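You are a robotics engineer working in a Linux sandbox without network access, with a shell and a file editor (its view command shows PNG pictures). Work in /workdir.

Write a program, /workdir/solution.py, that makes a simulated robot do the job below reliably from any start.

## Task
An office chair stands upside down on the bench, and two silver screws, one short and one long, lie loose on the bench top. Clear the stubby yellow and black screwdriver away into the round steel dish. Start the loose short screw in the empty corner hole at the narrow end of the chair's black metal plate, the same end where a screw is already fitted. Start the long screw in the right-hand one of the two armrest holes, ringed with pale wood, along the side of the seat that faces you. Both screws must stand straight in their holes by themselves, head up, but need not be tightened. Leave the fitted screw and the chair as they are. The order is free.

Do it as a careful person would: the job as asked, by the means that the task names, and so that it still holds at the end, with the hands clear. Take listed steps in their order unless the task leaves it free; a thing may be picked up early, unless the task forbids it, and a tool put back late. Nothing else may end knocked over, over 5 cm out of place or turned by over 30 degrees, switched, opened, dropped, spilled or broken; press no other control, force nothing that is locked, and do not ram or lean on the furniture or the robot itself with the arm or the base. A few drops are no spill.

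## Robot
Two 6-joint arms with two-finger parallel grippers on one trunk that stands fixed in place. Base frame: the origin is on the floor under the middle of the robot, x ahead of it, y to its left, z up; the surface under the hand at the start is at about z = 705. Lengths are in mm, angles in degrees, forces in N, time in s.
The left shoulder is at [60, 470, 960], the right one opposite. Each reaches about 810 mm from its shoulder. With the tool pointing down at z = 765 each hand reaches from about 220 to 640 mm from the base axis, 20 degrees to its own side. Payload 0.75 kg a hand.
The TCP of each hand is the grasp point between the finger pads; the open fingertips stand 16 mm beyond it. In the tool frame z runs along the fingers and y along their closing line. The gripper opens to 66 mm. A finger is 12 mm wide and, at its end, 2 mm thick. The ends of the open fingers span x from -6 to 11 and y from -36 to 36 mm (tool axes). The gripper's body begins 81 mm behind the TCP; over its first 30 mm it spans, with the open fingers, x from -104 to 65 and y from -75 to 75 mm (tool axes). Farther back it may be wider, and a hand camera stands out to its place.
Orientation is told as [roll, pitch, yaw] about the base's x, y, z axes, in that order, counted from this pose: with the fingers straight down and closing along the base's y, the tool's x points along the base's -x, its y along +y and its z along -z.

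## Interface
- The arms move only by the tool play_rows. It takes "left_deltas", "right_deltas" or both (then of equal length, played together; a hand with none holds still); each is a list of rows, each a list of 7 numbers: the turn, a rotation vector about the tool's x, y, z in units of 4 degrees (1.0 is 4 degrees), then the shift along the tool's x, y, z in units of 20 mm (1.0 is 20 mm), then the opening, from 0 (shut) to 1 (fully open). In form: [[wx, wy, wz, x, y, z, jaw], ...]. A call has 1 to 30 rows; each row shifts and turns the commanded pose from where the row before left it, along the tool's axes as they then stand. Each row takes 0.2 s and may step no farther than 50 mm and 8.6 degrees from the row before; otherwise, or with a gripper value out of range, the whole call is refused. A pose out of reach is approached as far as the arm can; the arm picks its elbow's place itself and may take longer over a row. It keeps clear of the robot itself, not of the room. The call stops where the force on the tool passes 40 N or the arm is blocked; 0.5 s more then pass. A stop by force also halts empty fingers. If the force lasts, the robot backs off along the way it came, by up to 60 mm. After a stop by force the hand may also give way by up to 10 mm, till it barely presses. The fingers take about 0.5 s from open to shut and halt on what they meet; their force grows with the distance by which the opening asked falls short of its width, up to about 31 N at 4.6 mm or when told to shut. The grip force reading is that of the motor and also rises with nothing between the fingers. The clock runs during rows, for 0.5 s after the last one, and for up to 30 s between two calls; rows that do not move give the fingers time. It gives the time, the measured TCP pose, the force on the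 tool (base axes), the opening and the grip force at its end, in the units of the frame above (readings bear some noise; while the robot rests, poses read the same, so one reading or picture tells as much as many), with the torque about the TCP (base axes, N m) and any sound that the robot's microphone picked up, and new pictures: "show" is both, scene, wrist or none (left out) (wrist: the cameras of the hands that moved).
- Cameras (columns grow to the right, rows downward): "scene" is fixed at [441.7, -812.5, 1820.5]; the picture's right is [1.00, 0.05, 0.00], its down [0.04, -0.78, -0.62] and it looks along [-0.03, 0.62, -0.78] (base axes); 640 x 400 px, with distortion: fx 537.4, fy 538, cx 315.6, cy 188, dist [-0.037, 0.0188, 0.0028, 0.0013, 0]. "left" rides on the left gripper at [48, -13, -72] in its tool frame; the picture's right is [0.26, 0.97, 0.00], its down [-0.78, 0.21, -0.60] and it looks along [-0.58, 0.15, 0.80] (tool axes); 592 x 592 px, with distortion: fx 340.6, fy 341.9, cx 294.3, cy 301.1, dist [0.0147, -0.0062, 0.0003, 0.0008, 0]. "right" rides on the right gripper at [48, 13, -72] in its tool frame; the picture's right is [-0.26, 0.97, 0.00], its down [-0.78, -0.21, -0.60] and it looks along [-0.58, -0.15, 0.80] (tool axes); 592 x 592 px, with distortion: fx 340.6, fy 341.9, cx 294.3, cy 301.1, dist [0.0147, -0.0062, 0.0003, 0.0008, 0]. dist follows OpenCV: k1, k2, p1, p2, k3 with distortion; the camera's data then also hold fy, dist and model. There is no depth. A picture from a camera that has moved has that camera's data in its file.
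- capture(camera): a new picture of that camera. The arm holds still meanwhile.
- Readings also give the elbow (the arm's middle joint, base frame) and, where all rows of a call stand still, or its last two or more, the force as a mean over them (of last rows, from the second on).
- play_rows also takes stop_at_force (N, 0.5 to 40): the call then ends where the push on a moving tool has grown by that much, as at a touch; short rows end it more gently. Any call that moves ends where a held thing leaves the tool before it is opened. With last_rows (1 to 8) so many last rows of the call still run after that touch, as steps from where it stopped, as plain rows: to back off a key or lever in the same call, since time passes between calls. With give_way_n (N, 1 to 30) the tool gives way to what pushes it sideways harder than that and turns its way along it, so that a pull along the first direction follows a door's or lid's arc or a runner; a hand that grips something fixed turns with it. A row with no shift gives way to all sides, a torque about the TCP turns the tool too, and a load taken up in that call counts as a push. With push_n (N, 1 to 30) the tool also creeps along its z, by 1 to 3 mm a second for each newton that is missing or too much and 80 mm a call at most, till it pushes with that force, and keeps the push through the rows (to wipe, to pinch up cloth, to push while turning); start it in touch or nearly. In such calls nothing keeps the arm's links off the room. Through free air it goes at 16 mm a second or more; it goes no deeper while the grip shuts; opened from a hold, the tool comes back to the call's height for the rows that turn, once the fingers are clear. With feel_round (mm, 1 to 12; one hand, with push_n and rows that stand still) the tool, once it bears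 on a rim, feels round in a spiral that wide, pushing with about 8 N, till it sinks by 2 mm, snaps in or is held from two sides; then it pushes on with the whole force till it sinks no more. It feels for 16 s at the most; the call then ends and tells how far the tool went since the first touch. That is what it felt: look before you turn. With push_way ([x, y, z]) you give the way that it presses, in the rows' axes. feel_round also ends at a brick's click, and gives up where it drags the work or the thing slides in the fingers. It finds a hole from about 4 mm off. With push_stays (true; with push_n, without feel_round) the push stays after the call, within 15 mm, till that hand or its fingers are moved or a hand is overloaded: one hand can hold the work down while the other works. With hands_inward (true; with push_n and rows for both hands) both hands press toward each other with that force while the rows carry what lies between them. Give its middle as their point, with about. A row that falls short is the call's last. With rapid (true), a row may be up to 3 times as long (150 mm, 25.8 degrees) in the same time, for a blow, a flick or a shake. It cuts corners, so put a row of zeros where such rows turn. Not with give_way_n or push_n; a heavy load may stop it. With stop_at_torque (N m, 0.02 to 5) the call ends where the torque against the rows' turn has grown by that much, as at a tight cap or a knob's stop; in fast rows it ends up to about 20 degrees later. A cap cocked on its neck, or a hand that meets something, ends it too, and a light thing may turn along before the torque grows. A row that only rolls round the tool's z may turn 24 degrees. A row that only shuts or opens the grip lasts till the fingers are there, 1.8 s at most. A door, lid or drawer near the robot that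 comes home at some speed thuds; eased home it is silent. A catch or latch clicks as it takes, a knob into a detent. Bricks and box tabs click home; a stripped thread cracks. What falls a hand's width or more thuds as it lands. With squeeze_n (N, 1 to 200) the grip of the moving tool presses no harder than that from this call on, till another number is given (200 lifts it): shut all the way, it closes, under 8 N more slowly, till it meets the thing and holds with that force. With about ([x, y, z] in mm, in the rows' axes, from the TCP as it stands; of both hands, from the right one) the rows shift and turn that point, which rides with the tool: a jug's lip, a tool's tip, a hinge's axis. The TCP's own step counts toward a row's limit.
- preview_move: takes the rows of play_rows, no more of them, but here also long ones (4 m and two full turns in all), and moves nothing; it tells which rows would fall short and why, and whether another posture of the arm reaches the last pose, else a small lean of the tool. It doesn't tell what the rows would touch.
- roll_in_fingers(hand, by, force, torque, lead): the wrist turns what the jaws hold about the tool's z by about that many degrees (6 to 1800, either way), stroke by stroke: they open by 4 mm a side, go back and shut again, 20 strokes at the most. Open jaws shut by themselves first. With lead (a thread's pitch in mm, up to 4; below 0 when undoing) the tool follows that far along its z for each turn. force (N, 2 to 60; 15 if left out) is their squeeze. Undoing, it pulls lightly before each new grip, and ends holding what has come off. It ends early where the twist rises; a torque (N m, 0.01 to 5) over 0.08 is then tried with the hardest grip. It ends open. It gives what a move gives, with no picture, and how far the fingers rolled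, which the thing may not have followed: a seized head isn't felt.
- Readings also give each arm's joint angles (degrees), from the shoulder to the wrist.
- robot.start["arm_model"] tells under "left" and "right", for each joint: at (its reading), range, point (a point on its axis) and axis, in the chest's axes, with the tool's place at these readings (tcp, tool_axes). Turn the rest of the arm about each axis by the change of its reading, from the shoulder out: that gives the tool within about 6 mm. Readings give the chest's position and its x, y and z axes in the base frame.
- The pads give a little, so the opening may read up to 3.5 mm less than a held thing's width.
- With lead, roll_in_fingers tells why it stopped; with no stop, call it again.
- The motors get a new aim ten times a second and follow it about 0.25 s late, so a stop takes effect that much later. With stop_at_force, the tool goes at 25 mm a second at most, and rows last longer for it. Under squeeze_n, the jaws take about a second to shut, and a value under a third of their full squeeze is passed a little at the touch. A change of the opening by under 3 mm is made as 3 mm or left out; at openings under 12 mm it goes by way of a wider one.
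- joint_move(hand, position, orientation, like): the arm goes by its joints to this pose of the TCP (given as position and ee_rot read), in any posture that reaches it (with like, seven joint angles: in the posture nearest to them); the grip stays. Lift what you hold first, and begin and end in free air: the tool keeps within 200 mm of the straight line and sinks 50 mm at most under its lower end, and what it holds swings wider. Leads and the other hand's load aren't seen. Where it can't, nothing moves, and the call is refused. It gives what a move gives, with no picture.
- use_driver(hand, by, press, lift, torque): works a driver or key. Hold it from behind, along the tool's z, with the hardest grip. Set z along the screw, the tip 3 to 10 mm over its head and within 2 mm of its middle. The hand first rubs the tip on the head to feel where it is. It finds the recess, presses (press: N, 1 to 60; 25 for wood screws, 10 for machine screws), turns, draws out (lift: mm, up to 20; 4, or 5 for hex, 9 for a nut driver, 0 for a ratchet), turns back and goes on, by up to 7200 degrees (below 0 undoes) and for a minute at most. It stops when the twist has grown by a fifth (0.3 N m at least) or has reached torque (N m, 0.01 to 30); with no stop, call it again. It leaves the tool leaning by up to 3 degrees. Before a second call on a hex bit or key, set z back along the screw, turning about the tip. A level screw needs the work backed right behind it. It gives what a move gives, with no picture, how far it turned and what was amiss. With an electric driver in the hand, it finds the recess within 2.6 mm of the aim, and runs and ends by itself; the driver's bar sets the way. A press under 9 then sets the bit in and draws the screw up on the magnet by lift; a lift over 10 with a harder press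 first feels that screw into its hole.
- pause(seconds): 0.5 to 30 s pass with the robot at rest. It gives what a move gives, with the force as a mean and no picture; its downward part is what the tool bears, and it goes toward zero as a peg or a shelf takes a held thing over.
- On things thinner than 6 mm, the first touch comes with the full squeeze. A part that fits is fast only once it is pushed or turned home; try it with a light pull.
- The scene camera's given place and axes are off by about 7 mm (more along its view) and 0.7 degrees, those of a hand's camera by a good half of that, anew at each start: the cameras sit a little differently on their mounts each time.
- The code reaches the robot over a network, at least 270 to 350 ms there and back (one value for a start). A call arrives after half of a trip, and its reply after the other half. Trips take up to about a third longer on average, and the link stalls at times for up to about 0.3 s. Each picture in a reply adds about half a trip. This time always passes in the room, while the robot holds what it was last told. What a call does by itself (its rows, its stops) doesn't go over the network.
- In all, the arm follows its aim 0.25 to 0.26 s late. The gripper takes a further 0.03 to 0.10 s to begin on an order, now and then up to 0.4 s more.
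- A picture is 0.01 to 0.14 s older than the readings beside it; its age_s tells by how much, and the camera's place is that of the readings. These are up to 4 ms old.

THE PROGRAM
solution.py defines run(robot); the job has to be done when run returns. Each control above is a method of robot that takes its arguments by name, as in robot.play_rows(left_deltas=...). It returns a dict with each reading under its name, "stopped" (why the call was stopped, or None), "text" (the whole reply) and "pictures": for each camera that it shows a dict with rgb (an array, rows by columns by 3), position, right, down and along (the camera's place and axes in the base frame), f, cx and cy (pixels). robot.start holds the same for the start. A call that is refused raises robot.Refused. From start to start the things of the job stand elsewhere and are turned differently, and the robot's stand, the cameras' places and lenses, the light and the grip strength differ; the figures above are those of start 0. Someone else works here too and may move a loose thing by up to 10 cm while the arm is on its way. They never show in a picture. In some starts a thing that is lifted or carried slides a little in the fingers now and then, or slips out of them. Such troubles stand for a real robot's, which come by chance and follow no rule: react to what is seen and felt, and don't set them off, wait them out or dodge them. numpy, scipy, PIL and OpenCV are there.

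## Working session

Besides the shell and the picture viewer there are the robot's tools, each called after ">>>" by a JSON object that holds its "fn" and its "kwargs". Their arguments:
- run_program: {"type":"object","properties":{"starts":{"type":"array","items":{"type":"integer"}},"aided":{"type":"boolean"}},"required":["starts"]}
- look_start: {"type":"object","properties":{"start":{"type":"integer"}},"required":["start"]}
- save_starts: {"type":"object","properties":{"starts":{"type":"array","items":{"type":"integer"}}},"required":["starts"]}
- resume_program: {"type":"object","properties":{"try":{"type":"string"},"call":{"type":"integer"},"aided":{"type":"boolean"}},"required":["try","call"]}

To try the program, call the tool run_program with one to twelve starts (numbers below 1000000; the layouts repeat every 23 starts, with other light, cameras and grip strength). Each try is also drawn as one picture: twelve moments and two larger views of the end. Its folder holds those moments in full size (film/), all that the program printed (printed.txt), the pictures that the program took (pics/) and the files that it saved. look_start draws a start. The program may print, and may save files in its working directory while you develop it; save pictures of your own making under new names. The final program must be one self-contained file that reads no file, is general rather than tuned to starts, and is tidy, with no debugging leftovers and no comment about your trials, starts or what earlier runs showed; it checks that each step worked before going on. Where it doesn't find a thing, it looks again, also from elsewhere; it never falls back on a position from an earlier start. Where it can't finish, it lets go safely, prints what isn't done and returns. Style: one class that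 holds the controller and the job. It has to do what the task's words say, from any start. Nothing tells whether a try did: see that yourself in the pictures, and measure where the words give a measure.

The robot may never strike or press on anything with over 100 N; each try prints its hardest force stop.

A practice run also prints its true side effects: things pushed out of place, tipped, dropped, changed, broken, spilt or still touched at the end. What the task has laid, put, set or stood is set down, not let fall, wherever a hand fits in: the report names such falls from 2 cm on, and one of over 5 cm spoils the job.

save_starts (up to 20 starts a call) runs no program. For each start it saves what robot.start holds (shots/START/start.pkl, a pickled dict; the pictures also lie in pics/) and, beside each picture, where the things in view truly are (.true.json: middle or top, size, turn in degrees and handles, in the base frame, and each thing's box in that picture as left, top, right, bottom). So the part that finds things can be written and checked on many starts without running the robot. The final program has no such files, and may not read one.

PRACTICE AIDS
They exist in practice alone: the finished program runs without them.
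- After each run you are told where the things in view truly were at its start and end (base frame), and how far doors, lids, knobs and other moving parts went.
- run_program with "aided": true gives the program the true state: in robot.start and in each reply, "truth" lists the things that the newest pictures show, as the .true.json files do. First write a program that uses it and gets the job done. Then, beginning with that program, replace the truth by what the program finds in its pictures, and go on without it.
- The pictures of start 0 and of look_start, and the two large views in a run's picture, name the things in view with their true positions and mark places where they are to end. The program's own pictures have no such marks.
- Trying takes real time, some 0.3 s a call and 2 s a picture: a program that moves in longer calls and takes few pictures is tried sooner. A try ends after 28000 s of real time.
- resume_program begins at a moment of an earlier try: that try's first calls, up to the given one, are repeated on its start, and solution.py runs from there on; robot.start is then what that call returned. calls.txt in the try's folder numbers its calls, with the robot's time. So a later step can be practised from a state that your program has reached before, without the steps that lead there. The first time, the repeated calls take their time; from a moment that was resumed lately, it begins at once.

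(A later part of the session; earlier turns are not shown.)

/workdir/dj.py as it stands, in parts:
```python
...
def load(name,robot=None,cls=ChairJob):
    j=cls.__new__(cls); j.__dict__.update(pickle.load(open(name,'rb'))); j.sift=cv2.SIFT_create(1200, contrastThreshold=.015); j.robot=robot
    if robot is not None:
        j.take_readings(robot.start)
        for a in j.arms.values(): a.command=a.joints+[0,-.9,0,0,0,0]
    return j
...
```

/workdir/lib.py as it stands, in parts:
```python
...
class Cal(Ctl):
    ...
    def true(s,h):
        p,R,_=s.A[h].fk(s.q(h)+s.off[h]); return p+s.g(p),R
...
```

```bash
cd /workdir; cat parts/50_find.py
```

```text
    # ------------------------------------------------------------------ finding things

    @staticmethod
    def lay_pattern(points, cues, turns):
        """Where and how turned a pattern scores highest; a cue is a map, spots of the pattern and their weights."""
        grain = points[1, 0, 0] - points[0, 0, 0]
        best = Record(score=-np.inf)
        for turn in turns:
            score = sum(weight * np.roll(cue, -np.round(about_z(turn)[:2, :2] @ spot[:2] / grain).astype(int), (0, 1))
                        for cue, spots, weights in cues for spot, weight in zip(spots, weights))
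            if score.max() > best.score:
                best = Record(score=score.max(), heading=turn, axes=about_z(turn), place=points[peak(score)])
        return best

    def find_chair(self):
        """Lays the pattern of pale armrest holes, black parts and grey cloth on a map of the seat's level."""
        points, colour = self.mosaic(self.views, np.array([620, 0, self.bench + SEAT_THICKNESS]), 600, 3.)
        pale, shade = np.log(colour.min(2)), disc_mean(np.log(colour.mean(2)), 3)
        wood = np.clip(disc_mean(pale, 3) - np.maximum(disc_mean(pale, 13, 8), -.3), 0, .6)
        chair = self.lay_pattern(points, [(wood, ARMREST_HOLES, [1.5, 2, .7, .4]),
                                          (np.clip(-shade, -.3, .5), BLACK_SPOTS, [.5] * 6),
                                          (.2 - np.clip(np.abs(shade - .1), .2, .8), CLOTH_SPOTS, [.7] * 5)], range(-70, 71))
        chair.rods = np.vstack([CHAIR_RODS] + [self.leg(turn) for turn in range(0, 360, 12)])
        chair.berth = LEG_BERTH
        return chair if chair.score > 2 else None

    @staticmethod
    def leg(turn):
        return np.c_[LEG_RODS[:, :3] @ about_z(turn).T, LEG_RODS[:, 3:6] @ about_z(turn).T, LEG_RODS[:, 6]]

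    def find_legs(self):
        """Turns the five legs until they lie on the dark bars that the pictures show above the seat."""
        turns = np.arange(360)
        axis = LEG_RODS[0, :3] + np.linspace(.4, .95, 12)[:, None] * (LEG_RODS[0, 3:6] - LEG_RODS[0, :3])
        points = self.chair.place + axis @ (self.chair.axes @ about_z(turns)).swapaxes(1, 2)
        total, count = np.zeros(360), np.zeros(360)
        for view in self.views:
            sight = points - self.camera(view.hand, view.joints)[0]
            across = 34 * unit(np.cross(sight, points[:, -1:] - points[:, :1]))
            spots = self.pixels(view, np.array([points, points + across, points - across]))
            seen = (sample(np.pad(self.free_sight(view, 8)[1:-1, 1:-1], 1), spots) > 0).all(0)
            on, above, below = sample(view.shade, spots)
            total += (seen * np.clip(np.minimum(above, below) - on, -.3, 1)).sum(1)
            count += seen.sum(1)
        scores = total.reshape(5, 72).sum(0) / (count.reshape(5, 72).sum(0) + 20)
        scores = ndimage.gaussian_filter1d(scores, 2, mode='wrap')
        return scores.argmax(), scores.max()

    def find_dish(self, views):
        """The dish: the round edges of its bright rim and floor, each looked for at its own height."""
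        distances = self.grid(np.zeros(3), DISH_RADIUS + 10, 2.)[..., :2]
        outward, distances = unit(distances + 1e-6), length(distances)
        scores = []
        for height, edges in (DISH_HEIGHT, ((DISH_RADIUS - 7, 1), (DISH_RADIUS - 1, -1))), (DISH_FLOOR, ((FLOOR_RADIUS, -1),)):
            points, colour = self.mosaic(views, np.array([380, 0, self.bench + height]), 480, 2.)
            slopes = np.stack(np.gradient(np.log(colour.mean(2))), axis=-1)
            slopes *= (ndimage.minimum_filter((colour != 1).any(2), 3) / (length(slopes) + .06))[..., None]
            ring = sum(sign * np.exp(-((distances - radius) / 3) ** 2) for radius, sign in edges)
            scores.append(sum(cv2.filter2D(slopes[..., k], -1, ring * outward[..., k]) for k in (0, 1)) / np.abs(ring).sum())
        score = np.sqrt(np.prod(np.maximum(scores, 0), axis=0)) * (self.chair_distance(points) > DISH_RADIUS / 2)
        return [Record(name='dish', place=points[peak(score)] - DISH_FLOOR * UP, score=score.max())] * int(score.max() > .15)

    def find_driver(self, views, near, reach):
        """The stubby screwdriver on a level top: a yellow belly between black collars and yellow rings, then bright steel."""
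        points, colour = self.mosaic(views, near + 1.3 * HANDLE_RADIUS * UP, reach + 70, 1.5)
        red, green, blue = np.moveaxis(np.log(np.float32(colour)), 2, 0)
        yellow = np.clip(5 * (np.minimum(red, green) - blue - np.abs(red - green) / 2 - .3), 0, 1)
        yellow[~self.lies_at(points, near[2], 20)] = 0
        steel = np.clip(disc_mean(blue, 2) - disc_mean(blue, 8, 5), 0, .5) * (disc_mean(yellow, 25) > .01)
        belly = [(-5, -7), (-5, 7), (4, -7), (4, 7), (12, -4), (12, 4)]
        rings = [(-27.5, -8), (-27.5, 0), (-27.5, 8), (30, -4), (30, 4)]
        plain = [(-19, -8), (-19, 0), (-19, 8), (0, -23), (0, 23), (20, -18), (20, 18), (42, 0), (42, -14), (42, 14), (-42, 0)]
        driver = self.lay_pattern(points, [(np.minimum(disc_mean(yellow, 3.5), .5), belly, [1] * 6),
                                           (np.minimum(disc_mean(yellow, 2), .15), rings, [2] * 5),
                                           (disc_mean(yellow, 1.5), plain, [-1] * 11),
                                           (steel, [(38, 0), (47, 0)], [.7, .7])], range(0, 360, 4))
        driver.place = np.r_[driver.place[:2], near[2]]
        return [Record(name='screwdriver', place=driver.place, heading=driver.heading, score=driver.score,
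                       grip=driver.place + HANDLE_RADIUS * UP, bank=24., opening=54., width=31.)] * int(driver.score > 3)

    def climb(self, score, start, spread, rounds=7, count=500):
        """The numbers near a first guess that score highest, found by narrowing down on the best of random ones."""
        mean, scatter = np.array(start, float), np.diag(np.square(spread))
        for _ in range(rounds):
            guesses = self.random.multivariate_normal(mean, scatter, count)
            best = guesses[np.argsort(-score(guesses))[:count // 16]]
            mean, scatter = best.mean(0), np.cov(best.T) + scatter / 12
        return mean

    def outline_match(self, view, tips, axes, parts, blur):
        """How clearly a picture shows the outline of screws with these tips and axes.

        The parts are runs of outline points, each told by its distance from the tip, radius and angle round the
        axis. A point counts by the step in brightness across it, looked for at least blur mm to either side.
        """
        sight = tips + 12 * axes - self.camera(view.hand, view.joints)[0]
        step = max(blur, 1.2 * length(sight).mean() / view.lens[0, 0])
        sight = unit(sight)
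        across = unit(np.cross(axes, sight))
        upward = np.cross(sight, across)
        backward = np.cross(across, axes) * np.sign((axes * sight).sum(-1, keepdims=True))
        tips, axes, across, upward, backward = (v[:, None, None] for v in (tips, axes, across, upward, backward))
        along, radius, angle = np.moveaxis(parts[..., None], -2, 0)
        cosine, sine = np.cos(np.radians(angle)), np.sin(np.radians(angle))
        edge = tips + along * axes + radius * (cosine * across + sine * backward)
        spots, outer = self.pixels(view, np.array([edge, edge + step * (cosine * across - sine * upward)]))
        inside, outside, beyond = (sample(view.shade, spots + (outer - spots) * k) for k in (-1, 1, 2.5))
        steps = np.maximum(inside - outside, .7 * (outside - inside)) - .7 * np.abs(outside - beyond)
        return np.exp(np.log(np.clip(steps.mean(-1), -.02, .7) + .06).mean(-1)) - .06

    @staticmethod
    def outline(size, shank, tip=True, head=True):
        """The parts of a screw's outline that can be seen: a stretch of the shank, and perhaps the two ends."""
        run = np.linspace(0, 1, 7)
        low, high = shank
        parts = [(low + (high - low) * (half + run) / 2, SHANK_RADIUS, side) for half in (0, 1) for side in (0, 180)]
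        if tip:
            parts += [(0, SHANK_RADIUS - .4, first + 50 * run) for first in (40, 90)]
        if head:
            parts += [(size - 3, HEAD_RADIUS - .2, side + 90 * (run - .5)) for side in (0, 180)]
            parts += [(size - 1.3, HEAD_RADIUS - 1.2, -50 - 80 * run)]
        return np.array([np.stack(np.broadcast_arrays(*part, run)[:3], axis=-1) for part in parts])

    @staticmethod
    def lying(guesses, size):
        """Tips and axes of screws that lie on a level top, given the point under their middle and their heading."""
        slope = (HEAD_RADIUS - SHANK_RADIUS) / (size - 3)
        axes = unit(slope * UP - heading(guesses[..., 3]))
        return guesses[..., :3] + (SHANK_RADIUS + slope * size / 2) * UP - axes * size / 2, axes

    def lying_screw(self, name, place, direction, score=0.):
        size = SCREW_LENGTHS[name]
        tip, axis = self.lying(np.r_[place, direction], size)
        return Record(name=name, place=place, heading=direction, score=score, tip=tip, axis=axis,
                      grip=tip + axis * (size - HEAD_HEIGHT / 2), bank=12., opening=30., width=11.3)

    def fit_lying_screw(self, name, views, near):
        """How a screw best fits the pictures round a point of a level top."""
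        size = SCREW_LENGTHS[name]
        parts, beyond = self.outline(size, (1.5, size - 7)), self.outline(size, (-8, -1.5), tip=False, head=False)

        def score(guesses, blur, parts=parts):
            return np.mean([self.outline_match(view, *self.lying(guesses, size), parts, blur) for view in views], axis=0)

        rise = 1.5 if len(views) > 1 else .001
        rough = np.column_stack([near + self.random.normal(0, [2.5, 2.5, rise], (3000, 3)), self.random.uniform(-180, 180, 3000)])
        first = rough[score(rough, 1.5).argmax()]
        fits = [self.climb(lambda guesses: score(guesses, 1.), first + [0, 0, 0, turn], [2, 2, rise, 8], 4, 300) for turn in (0, 180)]
        fits = np.array([self.climb(lambda guesses: score(guesses, 0), fit, [.6, .6, rise / 2, 2], 4, 200) for fit in fits])
        scores = score(fits, 0) - score(fits, 0, beyond) / 2
        return self.lying_screw(name, fits[scores.argmax(), :3], fits[scores.argmax(), 3], scores.max())

    def fit_upright_screw(self, name, view, tip, axis, sunk=0.):
        """A screw that is held or stands in a hole, shifted and tilted across the line of sight till it fits a picture."""
        size = SCREW_LENGTHS[name]
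        parts = self.outline(size, (sunk + 1.5, size - 7), tip=not sunk)
        middle = tip + axis * size / 2
        across = unit(np.cross(axis, middle - self.camera(view.hand, view.joints)[0]))

        def moved(guesses):
            axes = unit(axis + np.tan(np.radians(guesses[..., 2:])) * across)
            return middle + guesses[..., :2] @ [across, axis] - axes * size / 2, axes

        rough = self.climb(lambda guesses: self.outline_match(view, *moved(guesses), parts, .8), np.zeros(3), [2, 2.5, 8], 4, 1000)
        fit = self.climb(lambda guesses: self.outline_match(view, *moved(guesses), parts, 0), rough, [.5, .7, 2], 5, 300)
        return Record(tip=moved(fit)[0], axis=moved(fit)[1], across=across, aside=fit[0], raised=fit[1], lean=fit[2],
                      score=self.outline_match(view, *moved(fit[None]), parts, 0)[0])

    def shank_end(self, view, tip, axis):
        """How far up its axis a held screw really ends, and how clearly: the picture is plain beyond that and not behind it."""
        across = unit(np.cross(axis, tip - self.camera(view.hand, view.joints)[0]))
        along, angles = np.arange(-5.5, 5.5, .1), np.radians(np.linspace(-50, 50, 13))[:, None]
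        points = tip + along[:, None, None] * axis + SHANK_RADIUS * (np.sin(angles) * across + np.cos(angles) * np.cross(axis, across))
        strip = np.log(cv2.remap(np.float32(view.rgb), np.float32(self.pixels(view, points)), None, cv2.INTER_LINEAR) + 25)
        bands = np.lib.stride_tricks.sliding_window_view(strip, 41, axis=0)
        unlike = np.abs(bands - bands[..., :18].mean((1, 3), keepdims=True)).mean((1, 2))
        score = np.log((unlike[:, 21:32].mean(1) + .03) / (unlike[:, :20].mean(1) + .03))
        return along[20 + score.argmax()], score.max() * (0 < score.argmax() < len(score) - 1)

    def sees(self, view, point, room=10.):
        spots = self.pixels(view, point + room * np.array([[1, 0, 0], [-1, 0, 0], [0, 1, 0], [0, -1, 0], [0, 0, 0]]))
        return sample(np.pad(self.free_sight(view, 3)[1:-1, 1:-1], 1), spots).all()

    def find_screws(self, views, near, reach):
        """The screws that lie on a level top."""
        points, colour = self.mosaic(views, near + 4 * UP, reach + 35, 1.5)
        shade = np.log(colour.mean(2))
        detail = np.abs(cv2.GaussianBlur(shade, (0, 0), .7) - cv2.GaussianBlur(shade, (0, 0), 3))
        glint = disc_mean(detail, 9) / (disc_mean(detail, 22, 14) + .015)
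        glint[~self.lies_at(points, near[2], 8) | (points[..., 0] < SLAB_FRONT + 10) | (length(points - near) > 1.4 * reach)] = 0
        glint[length(points - self.last_seen['dish']) < DISH_RADIUS + 15] = 0
        screws = []
        for _ in range(2 + int(reach // 80)):
            if glint.max() <= 0:
                break
            spot = points[peak(glint)]
            glint[length(points - spot) < 25] = 0
            close = sorted((view for view in views if self.sees(view, spot)),
                           key=lambda view: length(self.camera(view.hand, view.joints)[0] - spot))[:4]
            if close:
                fits = [self.fit_lying_screw(name, close, spot - 4 * UP) for name in SCREW_LENGTHS]
                screws.append(max(fits, key=lambda fit: fit.score))
        return [screw for screw in screws if screw.score > (.12 if reach > 50 else .07)]

    def lies_at(self, points, level, margin):
        """Whether the top under these points is the one at this level: the seat, or else the bench."""
        return (self.chair_distance(points * [1, 1, 0] + (self.bench + 10) * UP) < margin) == (level > self.bench + SEAT_THICKNESS / 2)

    def find(self, name, views, near, reach):
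        """What looks like the named thing in these pictures, on the bench or the seat round a point, the clearest first."""
        if name == 'dish':
            return self.find_dish(views)
        finder = self.find_driver if name == 'screwdriver' else self.find_screws
        for level in sorted((self.bench, self.bench + SEAT_THICKNESS), key=lambda level: abs(level - near[2])):
            found = [thing for thing in finder(views, np.r_[near[:2], level], reach) if thing.name == name]
            if found:
                return sorted(found, key=lambda thing: -thing.score)
        return []

    def hole_regions(self, name, spots, drift):
        """What is seen round a hole's mouth, as masks: first all that is looked at, then the dark wall, then the rest.

        The drift is how far the line of sight moves along the level for every mm that it sinks.
        """
        if name == 'long screw':
            bore = length(spots) < BORE_RADIUS
            floor = bore & (length(spots + BORE_DEPTH * drift) < BORE_RADIUS)
            return length(spots) < NUT_RADIUS + 2.5, bore & ~floor, floor, length(spots) < NUT_RADIUS
        under = spots + PLATE_THICKNESS * drift
        top, bottom = (length(np.maximum(np.abs(u @ self.chair.axes[:2, :2]) - [0, SLOT_STRETCH], 0)) - SLOT_RADIUS for u in (spots, under))
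        inside = (top < 0) & (bottom < 0)
        return (top < 3, (top < -.4) & ~inside, np.abs(top) < .4, inside, inside & (length(under) < NUT_RADIUS),
                inside & (length(under) < BORE_RADIUS))

    def find_hole(self, name, view, near, reach, grain=.2):
        """The line of sight to a screw's hole, or None: where the hole's regions best account for the picture's shades."""
        eye = self.camera(view.hand, view.joints)[0]
        spots = self.grid(np.zeros(3), 11, grain)[..., :2]
        window, *regions = self.hole_regions(name, spots, (near - eye)[:2] / (eye - near)[2])
        blur = np.exp(-.8 * length(spots @ (self.pixels(view, near + np.eye(3)[:2]) - self.pixels(view, near))) ** 2)
        layers = [np.ones(window.shape), spots[..., 0], spots[..., 1]]
        layers += [cv2.filter2D(np.float64(region), -1, blur / blur.sum()) for region in regions if region.sum() > 20]
        basis, mixing = np.linalg.qr(np.array(layers)[:, window].T)
        kernels = np.zeros((len(layers), *window.shape))
        kernels[:, window] = basis.T
        picture, seen = self.from_above(view, near, reach + 11, grain)
        picture = np.log(np.float64(picture) + 25)
        shares = np.array([cv2.filter2D(picture, -1, kernel) for kernel in kernels])
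        total = cv2.filter2D((picture ** 2).sum(-1), -1, np.float64(window)) - (shares[:3] ** 2).sum((0, -1))
        score = (shares[3:] ** 2).sum((0, -1)) / (total + .005 * window.sum())
        wall = np.tensordot(np.linalg.pinv(mixing)[3], shares.sum(-1), 1)
        points = self.grid(near, reach + 11, grain)
        score *= (wall < 0) & (length(points - near) < reach) & ndimage.minimum_filter(seen, int(14 / grain))
        return Record(eye=eye, way=unit(points[peak(score)] - eye), place=points[peak(score)], score=score.max()) if score.max() > .5 else None

    @staticmethod
    def crossing(sights):
        """The point nearest to some lines of sight, and by how much the worst of them misses it."""
        across = np.array([np.eye(3) - np.outer(sight.way, sight.way) for sight in sights])
        eyes = np.array([sight.eye for sight in sights])
        point = np.linalg.lstsq(across.sum(0), np.einsum('nij,nj->i', across, eyes))[0]
        return point, length(np.einsum('nij,nj->ni', across, point - eyes)).max()
```

```bash
cd /workdir; cat parts/60_steps.py
```

```text
    # ------------------------------------------------------------------ looking round

    def look_round(self, outlooks):
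        """Pictures from both hands, drawn back over the slab."""
        return [self.remember(self.photograph(hand)) for hand in sorted(HANDS, key=lambda hand: hand != self.working)
                for outlook in outlooks if self.travel(hand, self.drawn_back(hand, *outlook))]

    def look_at(self, hands, target, elevation=80., azimuth=None, distance=85.):
        """A picture of a point from as near the wished side, height and distance as one of the hands can get, or None."""
        azimuths, tilts, rolls, distances = combinations(range(0, 360, 12), range(0, 90, 10), (0, 45, 90, 180, -90, -45),
                                                         (85, 120, 170, 230))
        axes = leaning(azimuths, tilts, rolls)
        places = target - axes[..., 2] * distances[:, None]
        options = []
        for hand in hands:
            sight = target - places - axes @ self.arms[hand].camera_place
            wish = leaning(bearing(sight) if azimuth is None else azimuth, 90 - elevation)[..., 2]
            hidden = np.min([self.chair_distance(target - unit(sight) * back) for back in (30, 60, 100, 150)], axis=0) < 3
            cost = 5 * length(unit(sight) - wish) + np.abs(distances - distance) / 60 + np.abs(rolls) / 360 + 10 * hidden
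            options.append(self.choose(hand, places, axes, cost + (hand != self.working) / 2, 0))
        for option in sorted(filter(None, options), key=lambda option: option.cost):
            if self.travel(option.hand, option.entry):
                return self.remember(self.photograph(option.hand))
        return None

    def survey(self):
        """Draws both hands back, calibrates them on the room, and finds the chair with its legs."""
        for hand in HANDS:
            self.remember(self.view_from(hand, self.robot.start['pictures'][hand]))
            self.line_to(hand, np.r_[140, self.pose(hand)[0][1:]])
        for hand in HANDS:
            self.travel(hand, self.parked(hand))
        for outlooks in OUTLOOKS, MORE_OUTLOOKS:
            self.look_round(outlooks)
            self.calibrate()
            self.chair = self.find_chair()
            if self.chair:
                break
        else:
            raise RuntimeError('the chair was not found')
        for hand in HANDS:
            toward = bearing(self.chair.place - [190, -self.arms[hand].sign * 210, 0]) * self.arms[hand].sign
            if self.travel(hand, self.drawn_back(hand, (190, 210, 1000), toward, 62)):
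                self.remember(self.photograph(hand))
        turn, score = self.find_legs()
        if score > .05:
            self.chair.rods = np.vstack([CHAIR_RODS] + [self.leg(turn + 72 * k) for k in range(5)])
        self.last_seen = dict.fromkeys(('dish', 'screwdriver', *SCREW_LENGTHS), (self.chair.place * [.5, .5, 0] + self.bench * UP))
        for dish in self.find_dish(self.views):
            self.last_seen['dish'] = dish.place
        things = self.find('screwdriver', self.views, self.on_chair(np.array([-100, 0, 0])), 250)
        things += self.find_screws(self.views, np.array([420, 0, self.bench]), 450)
        for thing in sorted(things, key=lambda thing: thing.score):
            self.last_seen[thing.name] = thing.place

    def on_chair(self, spot):
        return self.chair.place + self.chair.axes @ spot

    def locate(self, name):
        """Finds a loose thing by a close look: where it was last seen, or else where a new look round suggests."""
        near = self.last_seen[name]
        for outlooks in None, OUTLOOKS, MORE_OUTLOOKS:
            guesses = [thing.place for thing in self.find(name, self.look_round(outlooks), near, 320)] if outlooks else [near]
            for guess, elevation in product(guesses[:3], (80, 55)):
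                view = self.look_at(HANDS, guess, elevation, distance=200 if name == 'dish' else 85)
                found = self.find(name, [view], guess, 130) if view else []
                if found:
                    self.last_seen[name] = found[0].place
                    return found[0]
        raise RuntimeError(f'the {name} was not found')

    def locate_hole(self, name):
        """Finds a screw's hole where the lines of sight from several close looks cross."""
        near = self.on_chair(HOLES[name])
        sights = []
        for elevation, azimuth in (60, None), (40, -35), (40, 35), (55, -60), (55, 60), (45, 0):
            view = self.look_at(HANDS, near, elevation, azimuth and self.chair.heading + azimuth)
            sight = view and self.find_hole(name, view, near, 25)
            for earlier in sights if sight else ():
                place, miss = self.crossing([earlier, sight])
                if miss < 1.5 and length(earlier.way - sight.way) > .3 and abs(place[2] - near[2]) < 10:
                    return Record(place=place, depth=BORE_DEPTH + HOLES[name][2], released=None)
            if sight:
                sights.append(sight)
                near = sights[0].place
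        raise RuntimeError(f'the hole for the {name} was not found')

    # ------------------------------------------------------------------ moving what lies on a top

    @staticmethod
    def grasp_axes(direction, pitch, bank, roll):
        """Tool axes that close across a lying thing, leaning along it by the pitch and sideways by the bank."""
        return about_z(direction) @ about_x(bank) @ leaning(0., pitch, roll)

    @staticmethod
    def grasp_places(middle, axes, level, opening):
        """Where the TCP has to be for the pads to take a thing round this middle, with the fingertips just on the top."""
        places = middle - 4 * axes[..., 2] + 3.5 * axes[..., 2:, 0] * axes[..., 0]
        lowest = places[..., 2] + 16 * axes[..., 2, 2] - np.abs(axes[..., 2, :2]) @ [6, opening / 2 + 2]
        return places + axes[..., 2] * (np.maximum(level - lowest, 0) / axes[..., 2, 2])[..., None]

    def plan_transfer(self, thing, spots, directions, cost):
        """The hand and poses that best take a lying thing and lay it down with its grip at one of the spots."""
        banks = np.linspace(-thing.bank, thing.bank, 7)
        index, end_banks = combinations(range(len(spots)), banks)
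        index = index.astype(int)
        plans = []
        for hand, pitch, roll in product(HANDS, (0, -12, 12, -24, 24, -36, 36), (0, 180)):
            axes = self.grasp_axes(thing.heading, pitch, banks, roll)
            places = self.grasp_places(thing.grip, axes, thing.place[2], thing.opening)
            take = self.choose(hand, places, axes, np.abs(banks) / 6 + abs(pitch) / 15)
            if take:
                axes = self.grasp_axes(directions[index], pitch, end_banks, roll)
                places = spots[index] - axes @ ((thing.grip - take.place) @ take.axes)
                leave = self.choose(hand, places, axes, cost[index] + np.abs(end_banks) / 6)
                plans += [(take, leave)] if leave else []
        if not plans:
            raise RuntimeError(f'no hand can move the {thing.name}')
        return min(plans, key=lambda plan: plan[0].cost + plan[1].cost)

    def pick_up(self, thing, take):
        """Grips and lifts a lying thing, after a last look from just above it; returns how it is held, or None."""
        hand = take.hand
        if not self.travel(hand, take.entry):
            return None
        self.set_jaws(hand, thing.opening)
        self.line_to(hand, take.place + 40 * UP, take.axes)
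        found = self.find(thing.name, [self.photograph(hand)], thing.place, 20)
        turn = wrap(found[0].heading - thing.heading) if found else 180
        rest = None
        if abs(turn) < 20 and length(found[0].grip - thing.grip) < 25:
            thing, axes = found[0], about_z(turn) @ take.axes
            place = self.grasp_places(thing.grip, axes, thing.place[2], thing.opening)
            rest = self.come_down(hand, place, axes, 7 if thing.name in SCREW_LENGTHS else 1)
        if rest is not None and rest[2] < place[2] + 9:
            axes = self.pose(hand)[1]
            if abs(self.set_jaws(hand, 0) / thing.width - 1) < .2:
                self.taken_from = Record(hand=hand, place=rest, axes=axes, thing=thing,
                                         entry=self.joints_for(hand, rest + RISE * UP, axes))
                self.lift(hand, RISE)
                return self.hold_of(thing, np.r_[rest[:2], place[2]], axes) if self.still_held() else None
            self.set_jaws(hand, thing.opening)
        self.withdraw(hand)
        return None

    @staticmethod
    def hold_of(thing, place, axes):
        """A thing's grip in the tool's axes, and a screw's tip and axis, once the pads have centred it."""
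        hold = Record(name=thing.name, grip=(thing.grip - place) @ axes * [1, 0, 1])
        if thing.name in SCREW_LENGTHS:
            hold.axis = unit(thing.axis @ axes * [1, 0, 1])
            hold.tip = hold.grip - hold.axis * (SCREW_LENGTHS[thing.name] - HEAD_HEIGHT / 2)
        return hold

    def still_held(self):
        """Whether the fingers still have what they took; if not, it is to be looked for under the hand."""
        hand, thing = self.taken_from.hand, self.taken_from.thing
        self.play(hand, [self.still_row(hand)] * 2)
        if self.width(hand) > .25 * thing.width:
            return True
        self.last_seen[thing.name] = np.r_[self.pose(hand)[0][:2], thing.place[2]]
        self.withdraw(hand)
        return False

    def carry(self, goal):
        """Takes the held thing to the posture above a pose; tells whether it got there, and lays it back if it can't."""
        for _ in range(3):
            arrived = self.travel(goal.hand, goal.entry)
            if not self.still_held():
                return False
            if arrived:
                return True
        self.put_back()
        return False

    def lay_down(self, leave, thing):
        """Lowers the held thing till it lies, and lets go of it."""
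        self.come_down(leave.hand, leave.place, leave.axes, 8)
        self.last_seen[thing.name] = np.r_[self.pose(leave.hand)[0][:2], leave.place[2] - 15]
        self.set_jaws(leave.hand, thing.width + 14)
        self.withdraw(leave.hand)

    def put_back(self):
        """Lays what is held where it was taken from or, if the way there is barred, on what is under the hand."""
        leave = self.taken_from
        if not self.travel(leave.hand, leave.entry):
            place, axes = self.pose(leave.hand)
            level = self.bench + SEAT_THICKNESS * self.lies_at(place, np.inf, 0)
            leave = Record(hand=leave.hand, place=np.r_[place[:2], level + 25], axes=axes, thing=leave.thing)
        self.lay_down(leave, leave.thing)

    def withdraw(self, hand):
        """Lifts the empty hand clear and opens it."""
        self.taken_from = None
        place = self.pose(hand)[0]
        level = self.bench + SEAT_THICKNESS * self.lies_at(place, np.inf, 20)
        self.lift(hand, max(level + RISE + 20 - place[2], 0))
        self.set_jaws(hand, FULL_OPENING)

    def clear_driver(self):
        """Lays the stubby screwdriver in the middle of the dish, and sees that it lies there."""
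        self.obstacles = []
        for _ in range(8):
            dish, driver = self.locate('dish'), self.locate('screwdriver')
            if length((driver.place + BELLY * heading(driver.heading) - dish.place)[:2]) < DISH_RADIUS / 2:
                return
            directions = np.arange(0., 360, 15)
            spots = dish.place + (DISH_FLOOR + HANDLE_RADIUS) * UP - .8 * BELLY * heading(directions)
            take, leave = self.plan_transfer(driver, spots, directions, np.zeros(len(spots)))
            if self.pick_up(driver, take) and self.carry(leave):
                found = self.find_dish([self.photograph(leave.hand)])
                if found and length(found[0].place - dish.place) < 15:
                    leave.place = leave.place + found[0].place - dish.place
                    self.lay_down(leave, driver)
                else:
                    self.put_back()
        raise RuntimeError('it would not stay in the dish')
```

```bash
cd /workdir; cat parts/70_screws.py; cat dj.py; cat lg.sh; cat solution.py; cat ed.py
```

```text
    # ------------------------------------------------------------------ starting the screws

    @staticmethod
    def upright(axes, hold):
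        """The nearest tool axes with which the held screw stands head up."""
        return rotation(np.degrees(np.cross(axes @ hold.axis, UP))) @ axes

    def slanted_grasps(self, screw, grips, directions):
        """The poses that take a screw by its head with the shank standing out ahead of the fingers, in the camera's sight."""
        axes = self.grasp_axes(directions, SLANT, 0., 180.)
        return self.grasp_places(grips, axes, grips[..., 2] - (screw.grip - screw.place)[2], screw.opening), axes

    def plan_insertions(self, name):
        """For each hand that can set a screw in its hole, the best pose, with the hold that a slanted grasp gives.

        If a leg of the chair is in the way of both, the berth that the legs are given is narrowed.
        """
        hole, screw = self.holes[name], self.lying_screw(name, np.zeros(3), 0.)
        hold = self.hold_of(screw, *self.slanted_grasps(screw, screw.grip, 0.))
        azimuths = np.arange(-120., 121, 2)
        axes = self.upright(leaning(azimuths, 85 - SLANT), hold)
        places = hole.place - hole.depth * UP - axes @ hold.tip
        for self.chair.berth in LEG_BERTH, LEG_BERTH / 2, 0.:
            plans = [self.choose(hand, places, axes, np.abs(azimuths - bearing(hole.place - arm.shoulder)) / 30, 60.)
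                     for hand, arm in self.arms.items()]
            if any(plans):
                return sorted(filter(None, plans), key=lambda plan: plan.cost)
        raise RuntimeError('no hand reaches its hole')

    def lay_handy(self, screw, hand):
        """Lays a screw where and how this hand can take it at a slant, between things that are on the bench too."""
        other = next(self.last_seen[name] for name in SCREW_LENGTHS if name != screw.name)
        corners = np.array([screw.place if screw.place[2] < self.bench + 20 else other, self.chair.place, self.last_seen['dish']])
        spots = self.random.dirichlet([2, .7, .7], 200) @ (corners * [1, 1, 0]) + (self.bench + (screw.grip - screw.place)[2]) * UP
        spots = spots[(self.chair_distance(spots) > 60) & (length(spots - other) > 70) & (length(spots - corners[2]) > DISH_RADIUS + 50)]
        index, directions = combinations(range(min(len(spots), 60)), range(-120, 121, 15))
        spots = spots[index.astype(int)]
        cost = np.max([self.rate(hand, *self.slanted_grasps(screw, spots, directions + turn), RISE) for turn in (-12, 12)], axis=0)
        cost += length(spots - screw.grip) / 100
        best = np.argsort(cost)[:60]
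        take, leave = self.plan_transfer(screw, spots[best], directions[best], cost[best])
        if self.pick_up(screw, take) and self.carry(leave):
            self.lay_down(leave, screw)

    def take_screw(self, name, plans):
        """Takes a lying screw at a slant, if need be after laying it handier; returns the plan for that hand and the hold."""
        for _ in range(3):
            self.obstacles = [(self.locate('dish').place + (DISH_FLOOR + 2 * HANDLE_RADIUS) * UP, DISH_RADIUS)]
            screw = self.locate(name)
            for plan in plans:
                take = self.choose(plan.hand, *self.slanted_grasps(screw, screw.grip[None], np.array([screw.heading])), np.zeros(1))
                if take and take.cost < 4 and plan.cost < plans[0].cost + 3:
                    return plan, self.pick_up(screw, take)
            self.lay_handy(screw, plans[0].hand)
        return plans[0], None

    def hover(self, plan, hold, spot):
        """Holds the screw upright with its tip at a spot, and takes from a picture how it now sits in the fingers."""
        hand = plan.hand
        axes = self.upright(plan.axes, hold)
        self.line_to(hand, spot - axes @ hold.tip, axes, step=10)
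        view = self.photograph(hand)
        place, axes = self.pose(hand)
        fit = self.fit_upright_screw(hold.name, view, place + axes @ hold.tip, axes @ hold.axis)
        raised, clarity = self.shank_end(view, fit.tip, fit.axis)
        hold.tip, hold.axis = (fit.tip + raised * (clarity > .6) * fit.axis - place) @ axes, fit.axis @ axes
        return view if fit.score > .08 else None

    def steer_over(self, hand, point, target):
        """Moves a point of the tool to a target beside it by small steps, so that a screw in its hole isn't lifted out."""
        for _ in range(20):
            error = target - self.where(hand, point)
            step = error[:2] * min(.7, 1 / length(error[:2]))
            rising = error[2] < -.5 or (error[2] < .5 and step @ self.pose(hand)[1][:2, 2] > .3)
            if (length(error[:2]) < .9 and error[2] > -1.5) or not self.nudge(hand, np.r_[step, -1.2 * rising], point):
                break

    def set_in(self, plan, hold):
        """Brings the held screw's tip into its hole and down to the bottom; tells whether it is there.

        The tip first touches down short of the hole, which tells how far along the line of sight the hole is.
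        Then it is set lightly on the likeliest place that hasn't been tried yet, again and again, till it sinks.
        """
        hand, hole = plan.hand, self.holes[hold.name]
        forward = heading(bearing(plan.axes[:, 2]))
        guesses = self.random.normal(0, [.9, .45, 0], (600, 3)) @ about_z(bearing(forward)).T
        top = None
        self.hover(plan, hold, hole.place + 32 * UP - 7 * forward)
        for _ in range(16):
            view = self.hover(plan, hold, hole.place + 14 * UP - 7 * forward * (top is None))
            if not self.still_held():
                return False
            sight = view and self.find_hole(hold.name, view, hole.place, 10)
            if not sight:
                continue
            if top is None:
                tip = self.come_down(hand, sight.place - 7 * forward, self.upright(plan.axes, hold), 6, hold.tip, 3.)
                if tip is not None and abs(tip[2] - sight.place[2]) < 6:
                    hole.place = sight.place + sight.way * (tip[2] - sight.place[2]) / sight.way[2]
                    top = hole.place[2]
            else:
                hole.place = sight.place
                aim = guesses[np.exp(-4 * length(guesses - guesses[:, None]) ** 2).sum(1).argmax()]
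                self.line_to(hand, self.pose(hand)[0] + hole.place + 8 * UP + 2 * forward - self.where(hand, hold.tip), step=10)
                tip = self.sink(hand, hole.place + aim - HOLES[hold.name][2] * UP, BORE_DEPTH + 1, hold.tip, .3)
                if tip is None:
                    continue
                if tip[2] < top - hole.depth + 1.5:
                    return True
                guesses = guesses[length((guesses + hole.place - tip)[:, :2]) > self.random.uniform(0, .7, len(guesses))]
            self.nudge(hand, 6 * UP, hold.tip)
        return False

    def release(self, name, plan):
        """Lets go of a standing screw and draws the fingers back from it."""
        place, axes = self.pose(plan.hand)
        self.holes[name].released = Record(hand=plan.hand, entry=plan.entry, place=place, axes=axes)
        self.set_jaws(plan.hand, 20)
        self.set_jaws(plan.hand, 36)
        self.line_to(plan.hand, place - 20 * axes[:, 2] + 20 * UP, step=8)
        self.withdraw(plan.hand)

    def inspect(self, name):
        """The axis of the screw that stands in this hole, from looks from several sides; None if none stands there."""
        hole = self.holes[name]
        fits, misses = [], 0
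        for azimuth in -40, 40, -70, 70, 0:
            view = self.look_at(HANDS, hole.place + 10 * UP, 30, self.chair.heading + azimuth)
            fit = view and self.fit_upright_screw(name, view, hole.place - hole.depth * UP, UP, hole.depth)
            if fit and fit.score > .08 and abs(fit.raised) < 3.5:
                fits.append(fit)
            else:
                misses += 1
            sides = np.array([fit.across for fit in fits])
            if misses > 2 or (len(fits) > 1 and np.linalg.svd(sides)[1][1] > .45):
                break
        if len(fits) < 2:
            return None
        return unit(UP + np.linalg.lstsq(sides, np.tan(np.radians([fit.lean for fit in fits])), rcond=.1)[0])

    def insert(self, name):
        """Fetches a lying screw and leaves it in its hole, or else lays it back."""
        plan, hold = self.take_screw(name, self.plan_insertions(name))
        if hold and self.carry(plan):
            if self.set_in(plan, hold):
                self.release(name, plan)
                self.last_seen[name] = self.holes[name].place
            elif self.taken_from:
                self.put_back()

    def straighten(self, name, axis):
        """Takes a leaning screw by its head again, which rights it sideways, and moves the head back over the hole."""
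        pose = self.holes[name].released
        forward = heading(bearing(pose.axes[:, 2]))
        lean = forward * (axis @ forward) * (SCREW_LENGTHS[name] - HEAD_HEIGHT / 2)
        if not self.travel(pose.hand, pose.entry):
            return
        self.set_jaws(pose.hand, 36)
        if self.come_down(pose.hand, pose.place + lean / 3, pose.axes, 0) is None:
            self.withdraw(pose.hand)
            return
        self.steer_over(pose.hand, np.zeros(3), pose.place + lean / 3)
        place = self.pose(pose.hand)[0]
        self.set_jaws(pose.hand, 0)
        self.steer_over(pose.hand, np.zeros(3), place - lean)
        self.release(name, pose)

    def start_screw(self, name):
        """Stands a screw in its hole, and sees that it stands straight there by itself."""
        if name not in self.holes:
            self.holes[name] = self.locate_hole(name)
        for _ in range(8):
            axis = self.holes[name].released and self.inspect(name)
            if axis is None:
                self.holes[name].released = None
                self.insert(name)
            elif length(axis[:2]) > np.sin(np.radians(MOST_LEAN)):
                self.straighten(name, axis)
            else:
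                return
        raise RuntimeError('it would not stand straight in its hole')

    # ------------------------------------------------------------------ the job

    def attempt(self, step, *arguments):
        """Runs a step; if it fails, lays down what the hand holds and returns the reason."""
        try:
            step(*arguments)
        except (RuntimeError, self.robot.Refused) as reason:
            if self.taken_from and step != self.put_back:
                self.attempt(self.put_back)
            return reason
        return None

    def work(self):
        """Does each part of the job, goes over them all again to see that they still hold, and parks the hands."""
        failure = self.attempt(self.survey)
        if failure:
            print(f'Nothing is done: {failure}.')
            return
        parts = {'The screwdriver is not in the dish': (self.clear_driver,)}
        parts.update({f'The {name} is not started': (self.start_screw, name) for name in SCREW_LENGTHS})
        for _ in range(2):
            failures = {undone: self.attempt(*part) for undone, part in parts.items()}
        self.attempt(self.travel, self.working, self.parked(self.working))
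        print('\n'.join(f'{undone}: {failure}.' for undone, failure in failures.items() if failure) or 'The job is done.')


def run(robot):
    ChairJob(robot).work()
import sys,pickle,time,os
from job import *
import job
np.set_printoptions(suppress=True,linewidth=200,precision=2)
class Fake:
    def __init__(s,start): s.start=start
def dump(j,name='state.pkl'):
    d={k:v for k,v in j.__dict__.items() if k not in ('robot','sift') and not callable(v)}
    pickle.dump(d,open(name,'wb'))
def load(name,robot=None,cls=ChairJob):
    j=cls.__new__(cls); j.__dict__.update(pickle.load(open(name,'rb'))); j.sift=cv2.SIFT_create(1200, contrastThreshold=.015); j.robot=robot
    if robot is not None:
        j.take_readings(robot.start)
        for a in j.arms.values(): a.command=a.joints+[0,-.9,0,0,0,0]
    return j
def draw(j,view,tip,axis,parts,half=40,z=5,centre=None):
    sight=unit(tip+12*axis-j.camera(view.hand,view.joints)[0]); ac=unit(np.cross(axis,sight)); bk=np.cross(ac,axis)*np.sign(axis@sight)
    al,r,an=parts.reshape(-1,3).T[...,None]; P=tip+al*axis+r*(np.cos(np.radians(an))*ac+np.sin(np.radians(an))*bk)
    return mark(j,view,P,tip+14*axis if centre is None else centre,half,z)
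def mark(j,view,P,centre,half=40,z=5,text=''):
    u=j.pixels(view,P); c=np.round(j.pixels(view,centre)).astype(int)-half
    M=np.array([[z,0,-c[0]*z],[0,z,-c[1]*z]],float); im=cv2.warpAffine(view.rgb[...,::-1],M,(int(2*half*z),int(2*half*z)),flags=cv2.INTER_CUBIC)
    for p in (u-c)*z: cv2.circle(im,tuple(np.round(p).astype(int)),1,(0,0,255),-1)
    cv2.putText(im,text,(3,14),0,.5,(0,255,0))
    return im
def view_of(j,path,width=66):
    import json
    d=json.load(open(path[:-4]+'.json')); hand='left' if 'left' in os.path.basename(path) else 'right'; arm=j.arms[hand]
    R=rotation(rotation_vector(np.c_[d['right'],d['down'],d['along']]))@arm.camera_axes.T; p=np.array(d['position'])-R@arm.camera_place
    d['rgb']=cv2.imread(path)[...,::-1].copy(); v=j.view_from(hand,d); v.joints=j.joints_for(hand,p,R); v.width=width
    return v
import contextlib,traceback,functools
def short(x):
    if isinstance(x,Record):
        if hasattr(x,'rgb'): return '<view %s %s>'%(x.hand,getattr(x,'n',''))
        return '{'+' '.join('%s=%s'%(k,short(v)) for k,v in x.__dict__.items() if k not in ('axes','thing','hold','bank','opening','width','eye','across','rods'))+'}'
    if isinstance(x,(list,tuple)): return '['+', '.join(short(v) for v in x[:4])+(',..' if len(x)>4 else '')+']'
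    if isinstance(x,np.ndarray): return np.array2string(x,precision=2 if np.abs(x).max(initial=0)<2 else 1,separator=',').replace(' ','') if x.ndim==1 and x.size<8 else '<arr>'
    if isinstance(x,(float,np.floating)): return '%.2f'%x
    return str(x)
TRACE='survey find locate locate_hole plan_transfer pick_up carry lay_down put_back clear_driver plan_insertions lay_handy take_screw hover aim_at creep sink shank_end set_in release inspect start_screw come_down find_hole fit_upright_screw set_jaws calibrate find_dish straighten insert steer_over'.split()
class Dev(ChairJob):
    depth=0
    def __init__(s,robot):
        s.all=[]; s.calls=0; s.steps=[]; super().__init__(robot)
    def take_readings(s,reply):
        super().take_readings(reply); s.calls+=1
        if reply.get('stopped'): print('  '*s.depth+'!!STOP',reply['stopped'],flush=True)
    def view_from(s,hand,picture):
        v=super().view_from(hand,picture); v.n=len(s.all); v.errors=s.arms[hand].errors; v.truth=s.reply.get('truth'); s.all.append(v); return v
    def travel(s,hand,goal):
        r=super().travel(hand,goal)
        if not r: print('  '*s.depth+'!!travel failed',hand,short(goal),short(s.joints(hand)),flush=True)
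        return r
    point=np.zeros(3)
    def nudge(s,hand,offset,point=np.zeros(3)):
        s.point=point; s.busy=True; r=super().nudge(hand,offset,point); s.busy=False; s.steps.append((s.calls-1,hand,offset,s.pose(hand),s.where(hand,point),s.arms[hand].command-s.arms[hand].joints)); return r
    def play(s,hand,rows,**o):
        r=super().play(hand,rows,**o)
        if len(rows)==1 and not o: s.steps.append((s.calls-1,hand,None,s.pose(hand),s.where(hand,s.point),None))
        return r
    def mark(s,name):
        dump(s,'at_%s.pkl'%name); print('MARK',name,'call',s.calls-1,flush=True)
def traced(name):
    f=getattr(ChairJob,name)
    def g(s,*a,**k):
        d=s.depth; s.depth+=1; t=time.time(); big=name in('locate','locate_hole','pick_up','set_in','inspect','lay_handy','clear_driver','start_screw','release','straighten')
        if big: print('  '*d+'>%s %s @%d'%(name,short(a[0]) if a and isinstance(a[0],str) else '',s.calls-1),flush=True)
        try: r=f(s,*a,**k)
        finally: s.depth=d
        args={'find':a[:2],'find_hole':a[1:2],'fit_upright_screw':a[1:2],'come_down':a[1:2],'sink':a[1:2],'aim_at':a[2:3],'steer_over':a[2:3],'set_jaws':a[1:2]}.get(name,())
        print('  '*d+'%s%s = %s @%d %.0fs'%(name,short(args) if args else '',short(r),s.calls-1,time.time()-t),flush=True); return r
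    return g
for n in TRACE:
    if hasattr(ChairJob,n): setattr(Dev,n,traced(n))
def dev_run(robot,body,state=None):
    t=time.time()
    with contextlib.redirect_stdout(open('log.txt','w')):
        j=load(state,robot,Dev) if state else Dev(robot)
        if state: j.calls-=1; j.depth=0
        try: body(j)
        except Exception: traceback.print_exc(file=sys.stdout)
        sys.stdout.flush()
    print('%.0f s'%(time.time()-t)); dump(j)

def truth(j,names=('short screw','long screw')):
    for v in j.all[::-1][:1]:
        print('TRUTH',[(t['name'],t['centre'],t.get('tilt')) for t in (v.truth or []) if t['name'] in names],flush=True)
_insp=Dev.inspect
def insp(s,name):
    r=_insp(s,name); truth(s,(name,)); return r
Dev.inspect=insp
_rel=Dev.release
def rel(s,name,plan):
    s.photograph(plan.hand); truth(s,(name,)); return _rel(s,name,plan)
Dev.release=rel
_att=Dev.attempt
def att(s,step,*a):
    r=_att(s,step,*a); print('ATTEMPT',a,r); s.mark('c%d'%(s.calls-1)); return r
Dev.attempt=att

_hov=Dev.hover
def hov(s,plan,hold,spot):
    r=_hov(s,plan,hold,spot); v=s.all[-1]; p,R=s.pose(plan.hand)
    t=[t for t in v.truth or [] if t['name']==hold.name and t['centre'][2]>795]
    print('  '*s.depth+'HOLD',short(hold.tip),short(hold.axis),*[('true tilt %d c %s'%(t['tilt'],short((t['centre']-p)@R))) for t in t]); return r
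Dev.hover=hov
grep -v "set_jaws\|hover =\|fit_upright.*NEVER\|shank_end\|dish\|take_screw =" $1/log.txt | sed 's/fit_upright_screw/fus/; s/tip=[^ ]* axis=[^ ]* //; s/name=[a-z]* screw //; s/entry=[^}]*//g; s/<view \([lr]\)[a-z]* /<\1/g' | tr -s ' ' | cut -c1-${2:-170}
import sys; sys.path.insert(0,'/workdir')
from dj import *
def body(j):
    name='short screw'; j.arms['left'].jaw=0.; j.steps=[]; j.all=[]
    j.holes[name].place=np.array([640.4,83.7,783.3])
    p,R=j.pose('left'); plan=Record(hand='left',axes=R,entry=j.joints('left'))
    hold=Record(name=name,tip=np.array([15.2,0,26.7]),axis=unit([-.74,0,-.68])); j.taken_from=Record(hand='left',thing=Record(width=11.3,name=name))
    ok=j.set_in(plan,hold); j.hold=hold; j.plan=plan
    j.mark('in')
    if ok: j.release(name,plan); j.inspect(name)
def run(robot): dev_run(robot,body,state='/workdir/runs/035_start3/at_c905.pkl')
def sub(p,old,new,n=1):
    s=open(p).read(); assert old in s,(p,old); open(p,'w').write(s.replace(old,new,n))
def cut(p,first,last,new):
    s=open(p).read(); a=s.index(first); b=s.index(last,a) if last else len(s); open(p,'w').write(s[:a]+new+s[b:])
H,K,M,P,C,F,S,T=['parts/%s.py'%n for n in ('00_head','10_kin','20_motion','30_plan','40_cam','50_find','60_steps','70_screws')]
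```

View /workdir/start0/pics/000_scene.png

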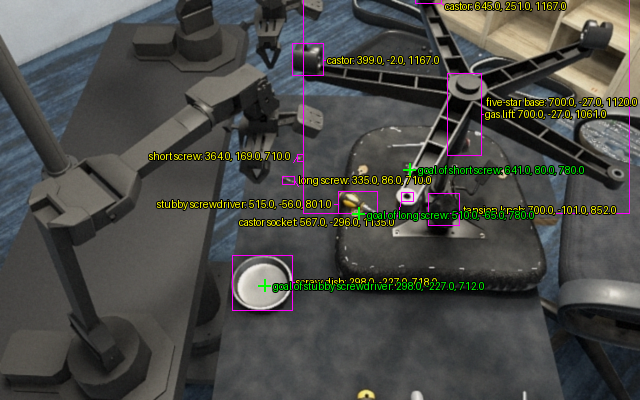

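```bash
cd /workdir; cat t25.py; ls runs | tail -30; ls shots | head -50; cat shots/5/*scene*.true.json | head -c 3000; ls shots/5
```

```text
from dj import *
j=load('runs/035_start3/at_c917.pkl')
s=j.lying_screw('long screw',np.array([333,88.9,705.]),-21.6)
print(j.last_seen, j.obstacles)
for hand in HANDS:
  for pitch in (0,-12,12,-24,24):
    for roll in (0,180):
        banks=np.linspace(-12,12,7); axes=j.grasp_axes(s.heading,pitch,banks,roll); places=j.grasp_places(s.grip,axes,705,30)
        print(hand,pitch,roll,j.rate(hand,places,axes,RISE))
print('slanted',[j.rate(h,*j.slanted_grasps(s,s.grip[None],np.array([s.heading])),RISE) for h in HANDS])
for hand in HANDS:
  print(hand)
  for y in range(250,-300,-50):
    print('%4d'%y,end=' ')
    for x in range(250,480,40):
        d=np.arange(-120,121,15.); g=np.tile([x,y,711.5],(len(d),1)); r=j.rate(hand,*j.slanted_grasps(s,g,d),RISE); ok=d[r<4]
        print('%10s'%('%d..%d'%(ok.min(),ok.max()) if len(ok) else '-'),end=' ')
    print()
027_start15
027_start2
027_start20
027_start4
027_start5
027_start9
028_start0
028_start1
028_start15
028_start2
028_start20
028_start4
028_start5
028_start9
029_start1
029_start9
030_start9
031_start9
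032_start9
033_start9
034_start9
035_start14
035_start3
036_start3
037_start3
038_start3
039_start3
040_start3
041_start3
042_start3
0
1
10
11
12
13
14
15
16
17
18
19
2
20
21
22
23
24
25
26
27
28
29
3
30
31
32
33
34
35
36
38
39
4
5
6
7
8
9
pics
start.pklcat: 'shots/5/*scene*.true.json': No such file or directory
```

```bash
cd /workdir; ls runs/028_start5 runs/035_start14 runs/035_start3 runs/029_start9 runs/028_start4; ls shots/5/pics; python3 -c "
import json
for t in json.load(open('shots/5/pics/000_scene.true.json')): print(t)
" | cut -c1-250
```

```text
runs/028_start4:
calls.txt
film
film.png
log.txt
pics
printed.txt
solution.py
state.pkl

runs/028_start5:
calls.txt
film
film.png
log.txt
pics
printed.txt
solution.py
state.pkl

runs/029_start9:
at_driver.pkl
at_long.pkl
at_short.pkl
at_survey.pkl
calls.txt
film
film.png
log.txt
pics
printed.txt
solution.py
state.pkl

runs/035_start14:
at_c1172.pkl
at_c1177.pkl
at_c1178.pkl
at_c36.pkl
at_c542.pkl
at_c551.pkl
at_c555.pkl
at_c84.pkl
calls.txt
film
film.png
log.txt
pics
printed.txt
solution.py
state.pkl

runs/035_start3:
at_c35.pkl
at_c86.pkl
at_c905.pkl
at_c917.pkl
at_c921.pkl
at_c926.pkl
at_c931.pkl
at_c932.pkl
calls.txt
film
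film.png
log.txt
pics
printed.txt
solution.py
state.pkl
000_left.json
000_left.png
000_left.true.json
000_right.json
000_right.png
000_right.true.json
000_scene.json
000_scene.png
000_scene.true.json
time_s
things
```

```bash
cd /workdir; cat mont.py; cat crop.py; cat t24.py; cat t18.py; python3 t25.py | tail -28
```

```text
import sys,cv2,numpy as np
def mont(files,out,cols=3,size=None):
    ims=[cv2.imread(f) if isinstance(f,str) else f for f in files]
    H=max(i.shape[0] for i in ims);W=max(i.shape[1] for i in ims)
    ims=[cv2.copyMakeBorder(i,0,H-i.shape[0],0,W-i.shape[1],cv2.BORDER_CONSTANT) for i in ims]
    while len(ims)%cols: ims.append(ims[0]*0)
    m=np.vstack([np.hstack(ims[i:i+cols]) for i in range(0,len(ims),cols)])
    if size: m=cv2.resize(m,None,fx=size,fy=size,interpolation=cv2.INTER_AREA if size<1 else cv2.INTER_CUBIC)
    cv2.imwrite(out,m)
if __name__=='__main__':
    mont(sys.argv[3:],'/workdir/m.png',int(sys.argv[1]),float(sys.argv[2]))
import sys,cv2,numpy as np
x0,y0,x1,y1,sc,cols=map(float,sys.argv[1:7]); ims=[]
for f in sys.argv[7:]:
    im=cv2.resize(cv2.imread(f)[int(y0):int(y1),int(x0):int(x1)],None,fx=sc,fy=sc,interpolation=cv2.INTER_CUBIC); cv2.putText(im,f.split('/')[-1][:-4],(3,14),0,.5,(0,255,0)); ims.append(im)
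cols=int(cols)
while len(ims)%cols: ims.append(ims[0]*0)
cv2.imwrite('/workdir/m.png',np.vstack([np.hstack(ims[i:i+cols]) for i in range(0,len(ims),cols)]))
from dj import *
import sys
j=load(sys.argv[1]+'/state.pkl'); name=sys.argv[2]+' screw'
for n in range(int(sys.argv[3]),int(sys.argv[4])+1):
    v=j.all[n]; p,R=j.chain(v.hand,v.joints+j.arms[v.hand].errors[:6])[2:]
    t=[t for t in v.truth if t['name']==name and t['centre'][2]>790]
    if t: t=t[0]; print(n,short(p),'c-tcp',short(np.array(t['centre'])-p),'in tool',short((np.array(t['centre'])-p)@R),'tilt',t['tilt'],'yaw',t['yaw'],'w',v.width)
from dj import *
import sys
j=load(sys.argv[1]+'/state.pkl'); a,b=int(sys.argv[2]),int(sys.argv[3]); hp=j.holes[sys.argv[4]+' screw'].place; last=-9
for c,hand,off,(p,R),tip,f in j.steps:
    if a<=c<=b:
        fw=heading(bearing(R[:,2])); B=np.array([fw,np.cross(UP,fw),UP]).T
        if c>last+1: print('\n@%d'%c,end=' ')
        print('%.1f/%.1f/%.1f%s'%(*((tip-hp)@B),'' if off is None else 'v' if off[2]<0 else '^' if off[2]>0 else '*'),end=' '); last=c
right -24 180 [inf inf inf inf inf inf inf]
right 24 0 [inf inf inf inf inf inf inf]
right 24 180 [inf inf inf inf inf inf inf]
slanted [array([inf]), array([inf])]
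left
 250  -120..120  -120..120  -120..120   -120..75   -120..45   -120..15 
 200  -120..120  -120..120  -120..120   -105..75    -90..45          - 
 150  -120..120  -120..120  -120..120    -90..75    -15..45          - 
 100 -120..-105  -120..-75  -120..-30    -75..15    -15..15          - 
  50 -120..-105  -120..-90  -120..-30     -75..0   -30..-15          - 
   0          -          -          -   -75..-75   -30..-30          - 
 -50          -          -          -          -          -          - 
-100          -          -          -          -          -          - 
-150          -          -          -          -          -          - 
-200          -          -          -          -          -          - 
-250          -          -          -          -          -          - 
right
 250          -          -          -          -          -          - 
 200          -          -          -          -          -          - 
 150          -     60..60          -          -          -          - 
 100          -          -          -          -          -          - 
  50          -          -          -       0..0          -          - 
   0          -          -          -          -          -          - 
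 -50          -          -          -          -          -          - 
-100          -          -          -     75..75          -          - 
-150   105..120    75..120    30..120     15..90     15..15          - 
-200   105..120    75..120  -120..120   -15..105    -15..75          - 
-250    90..120  -120..120  -120..120   -45..120   -45..120     0..105 
```

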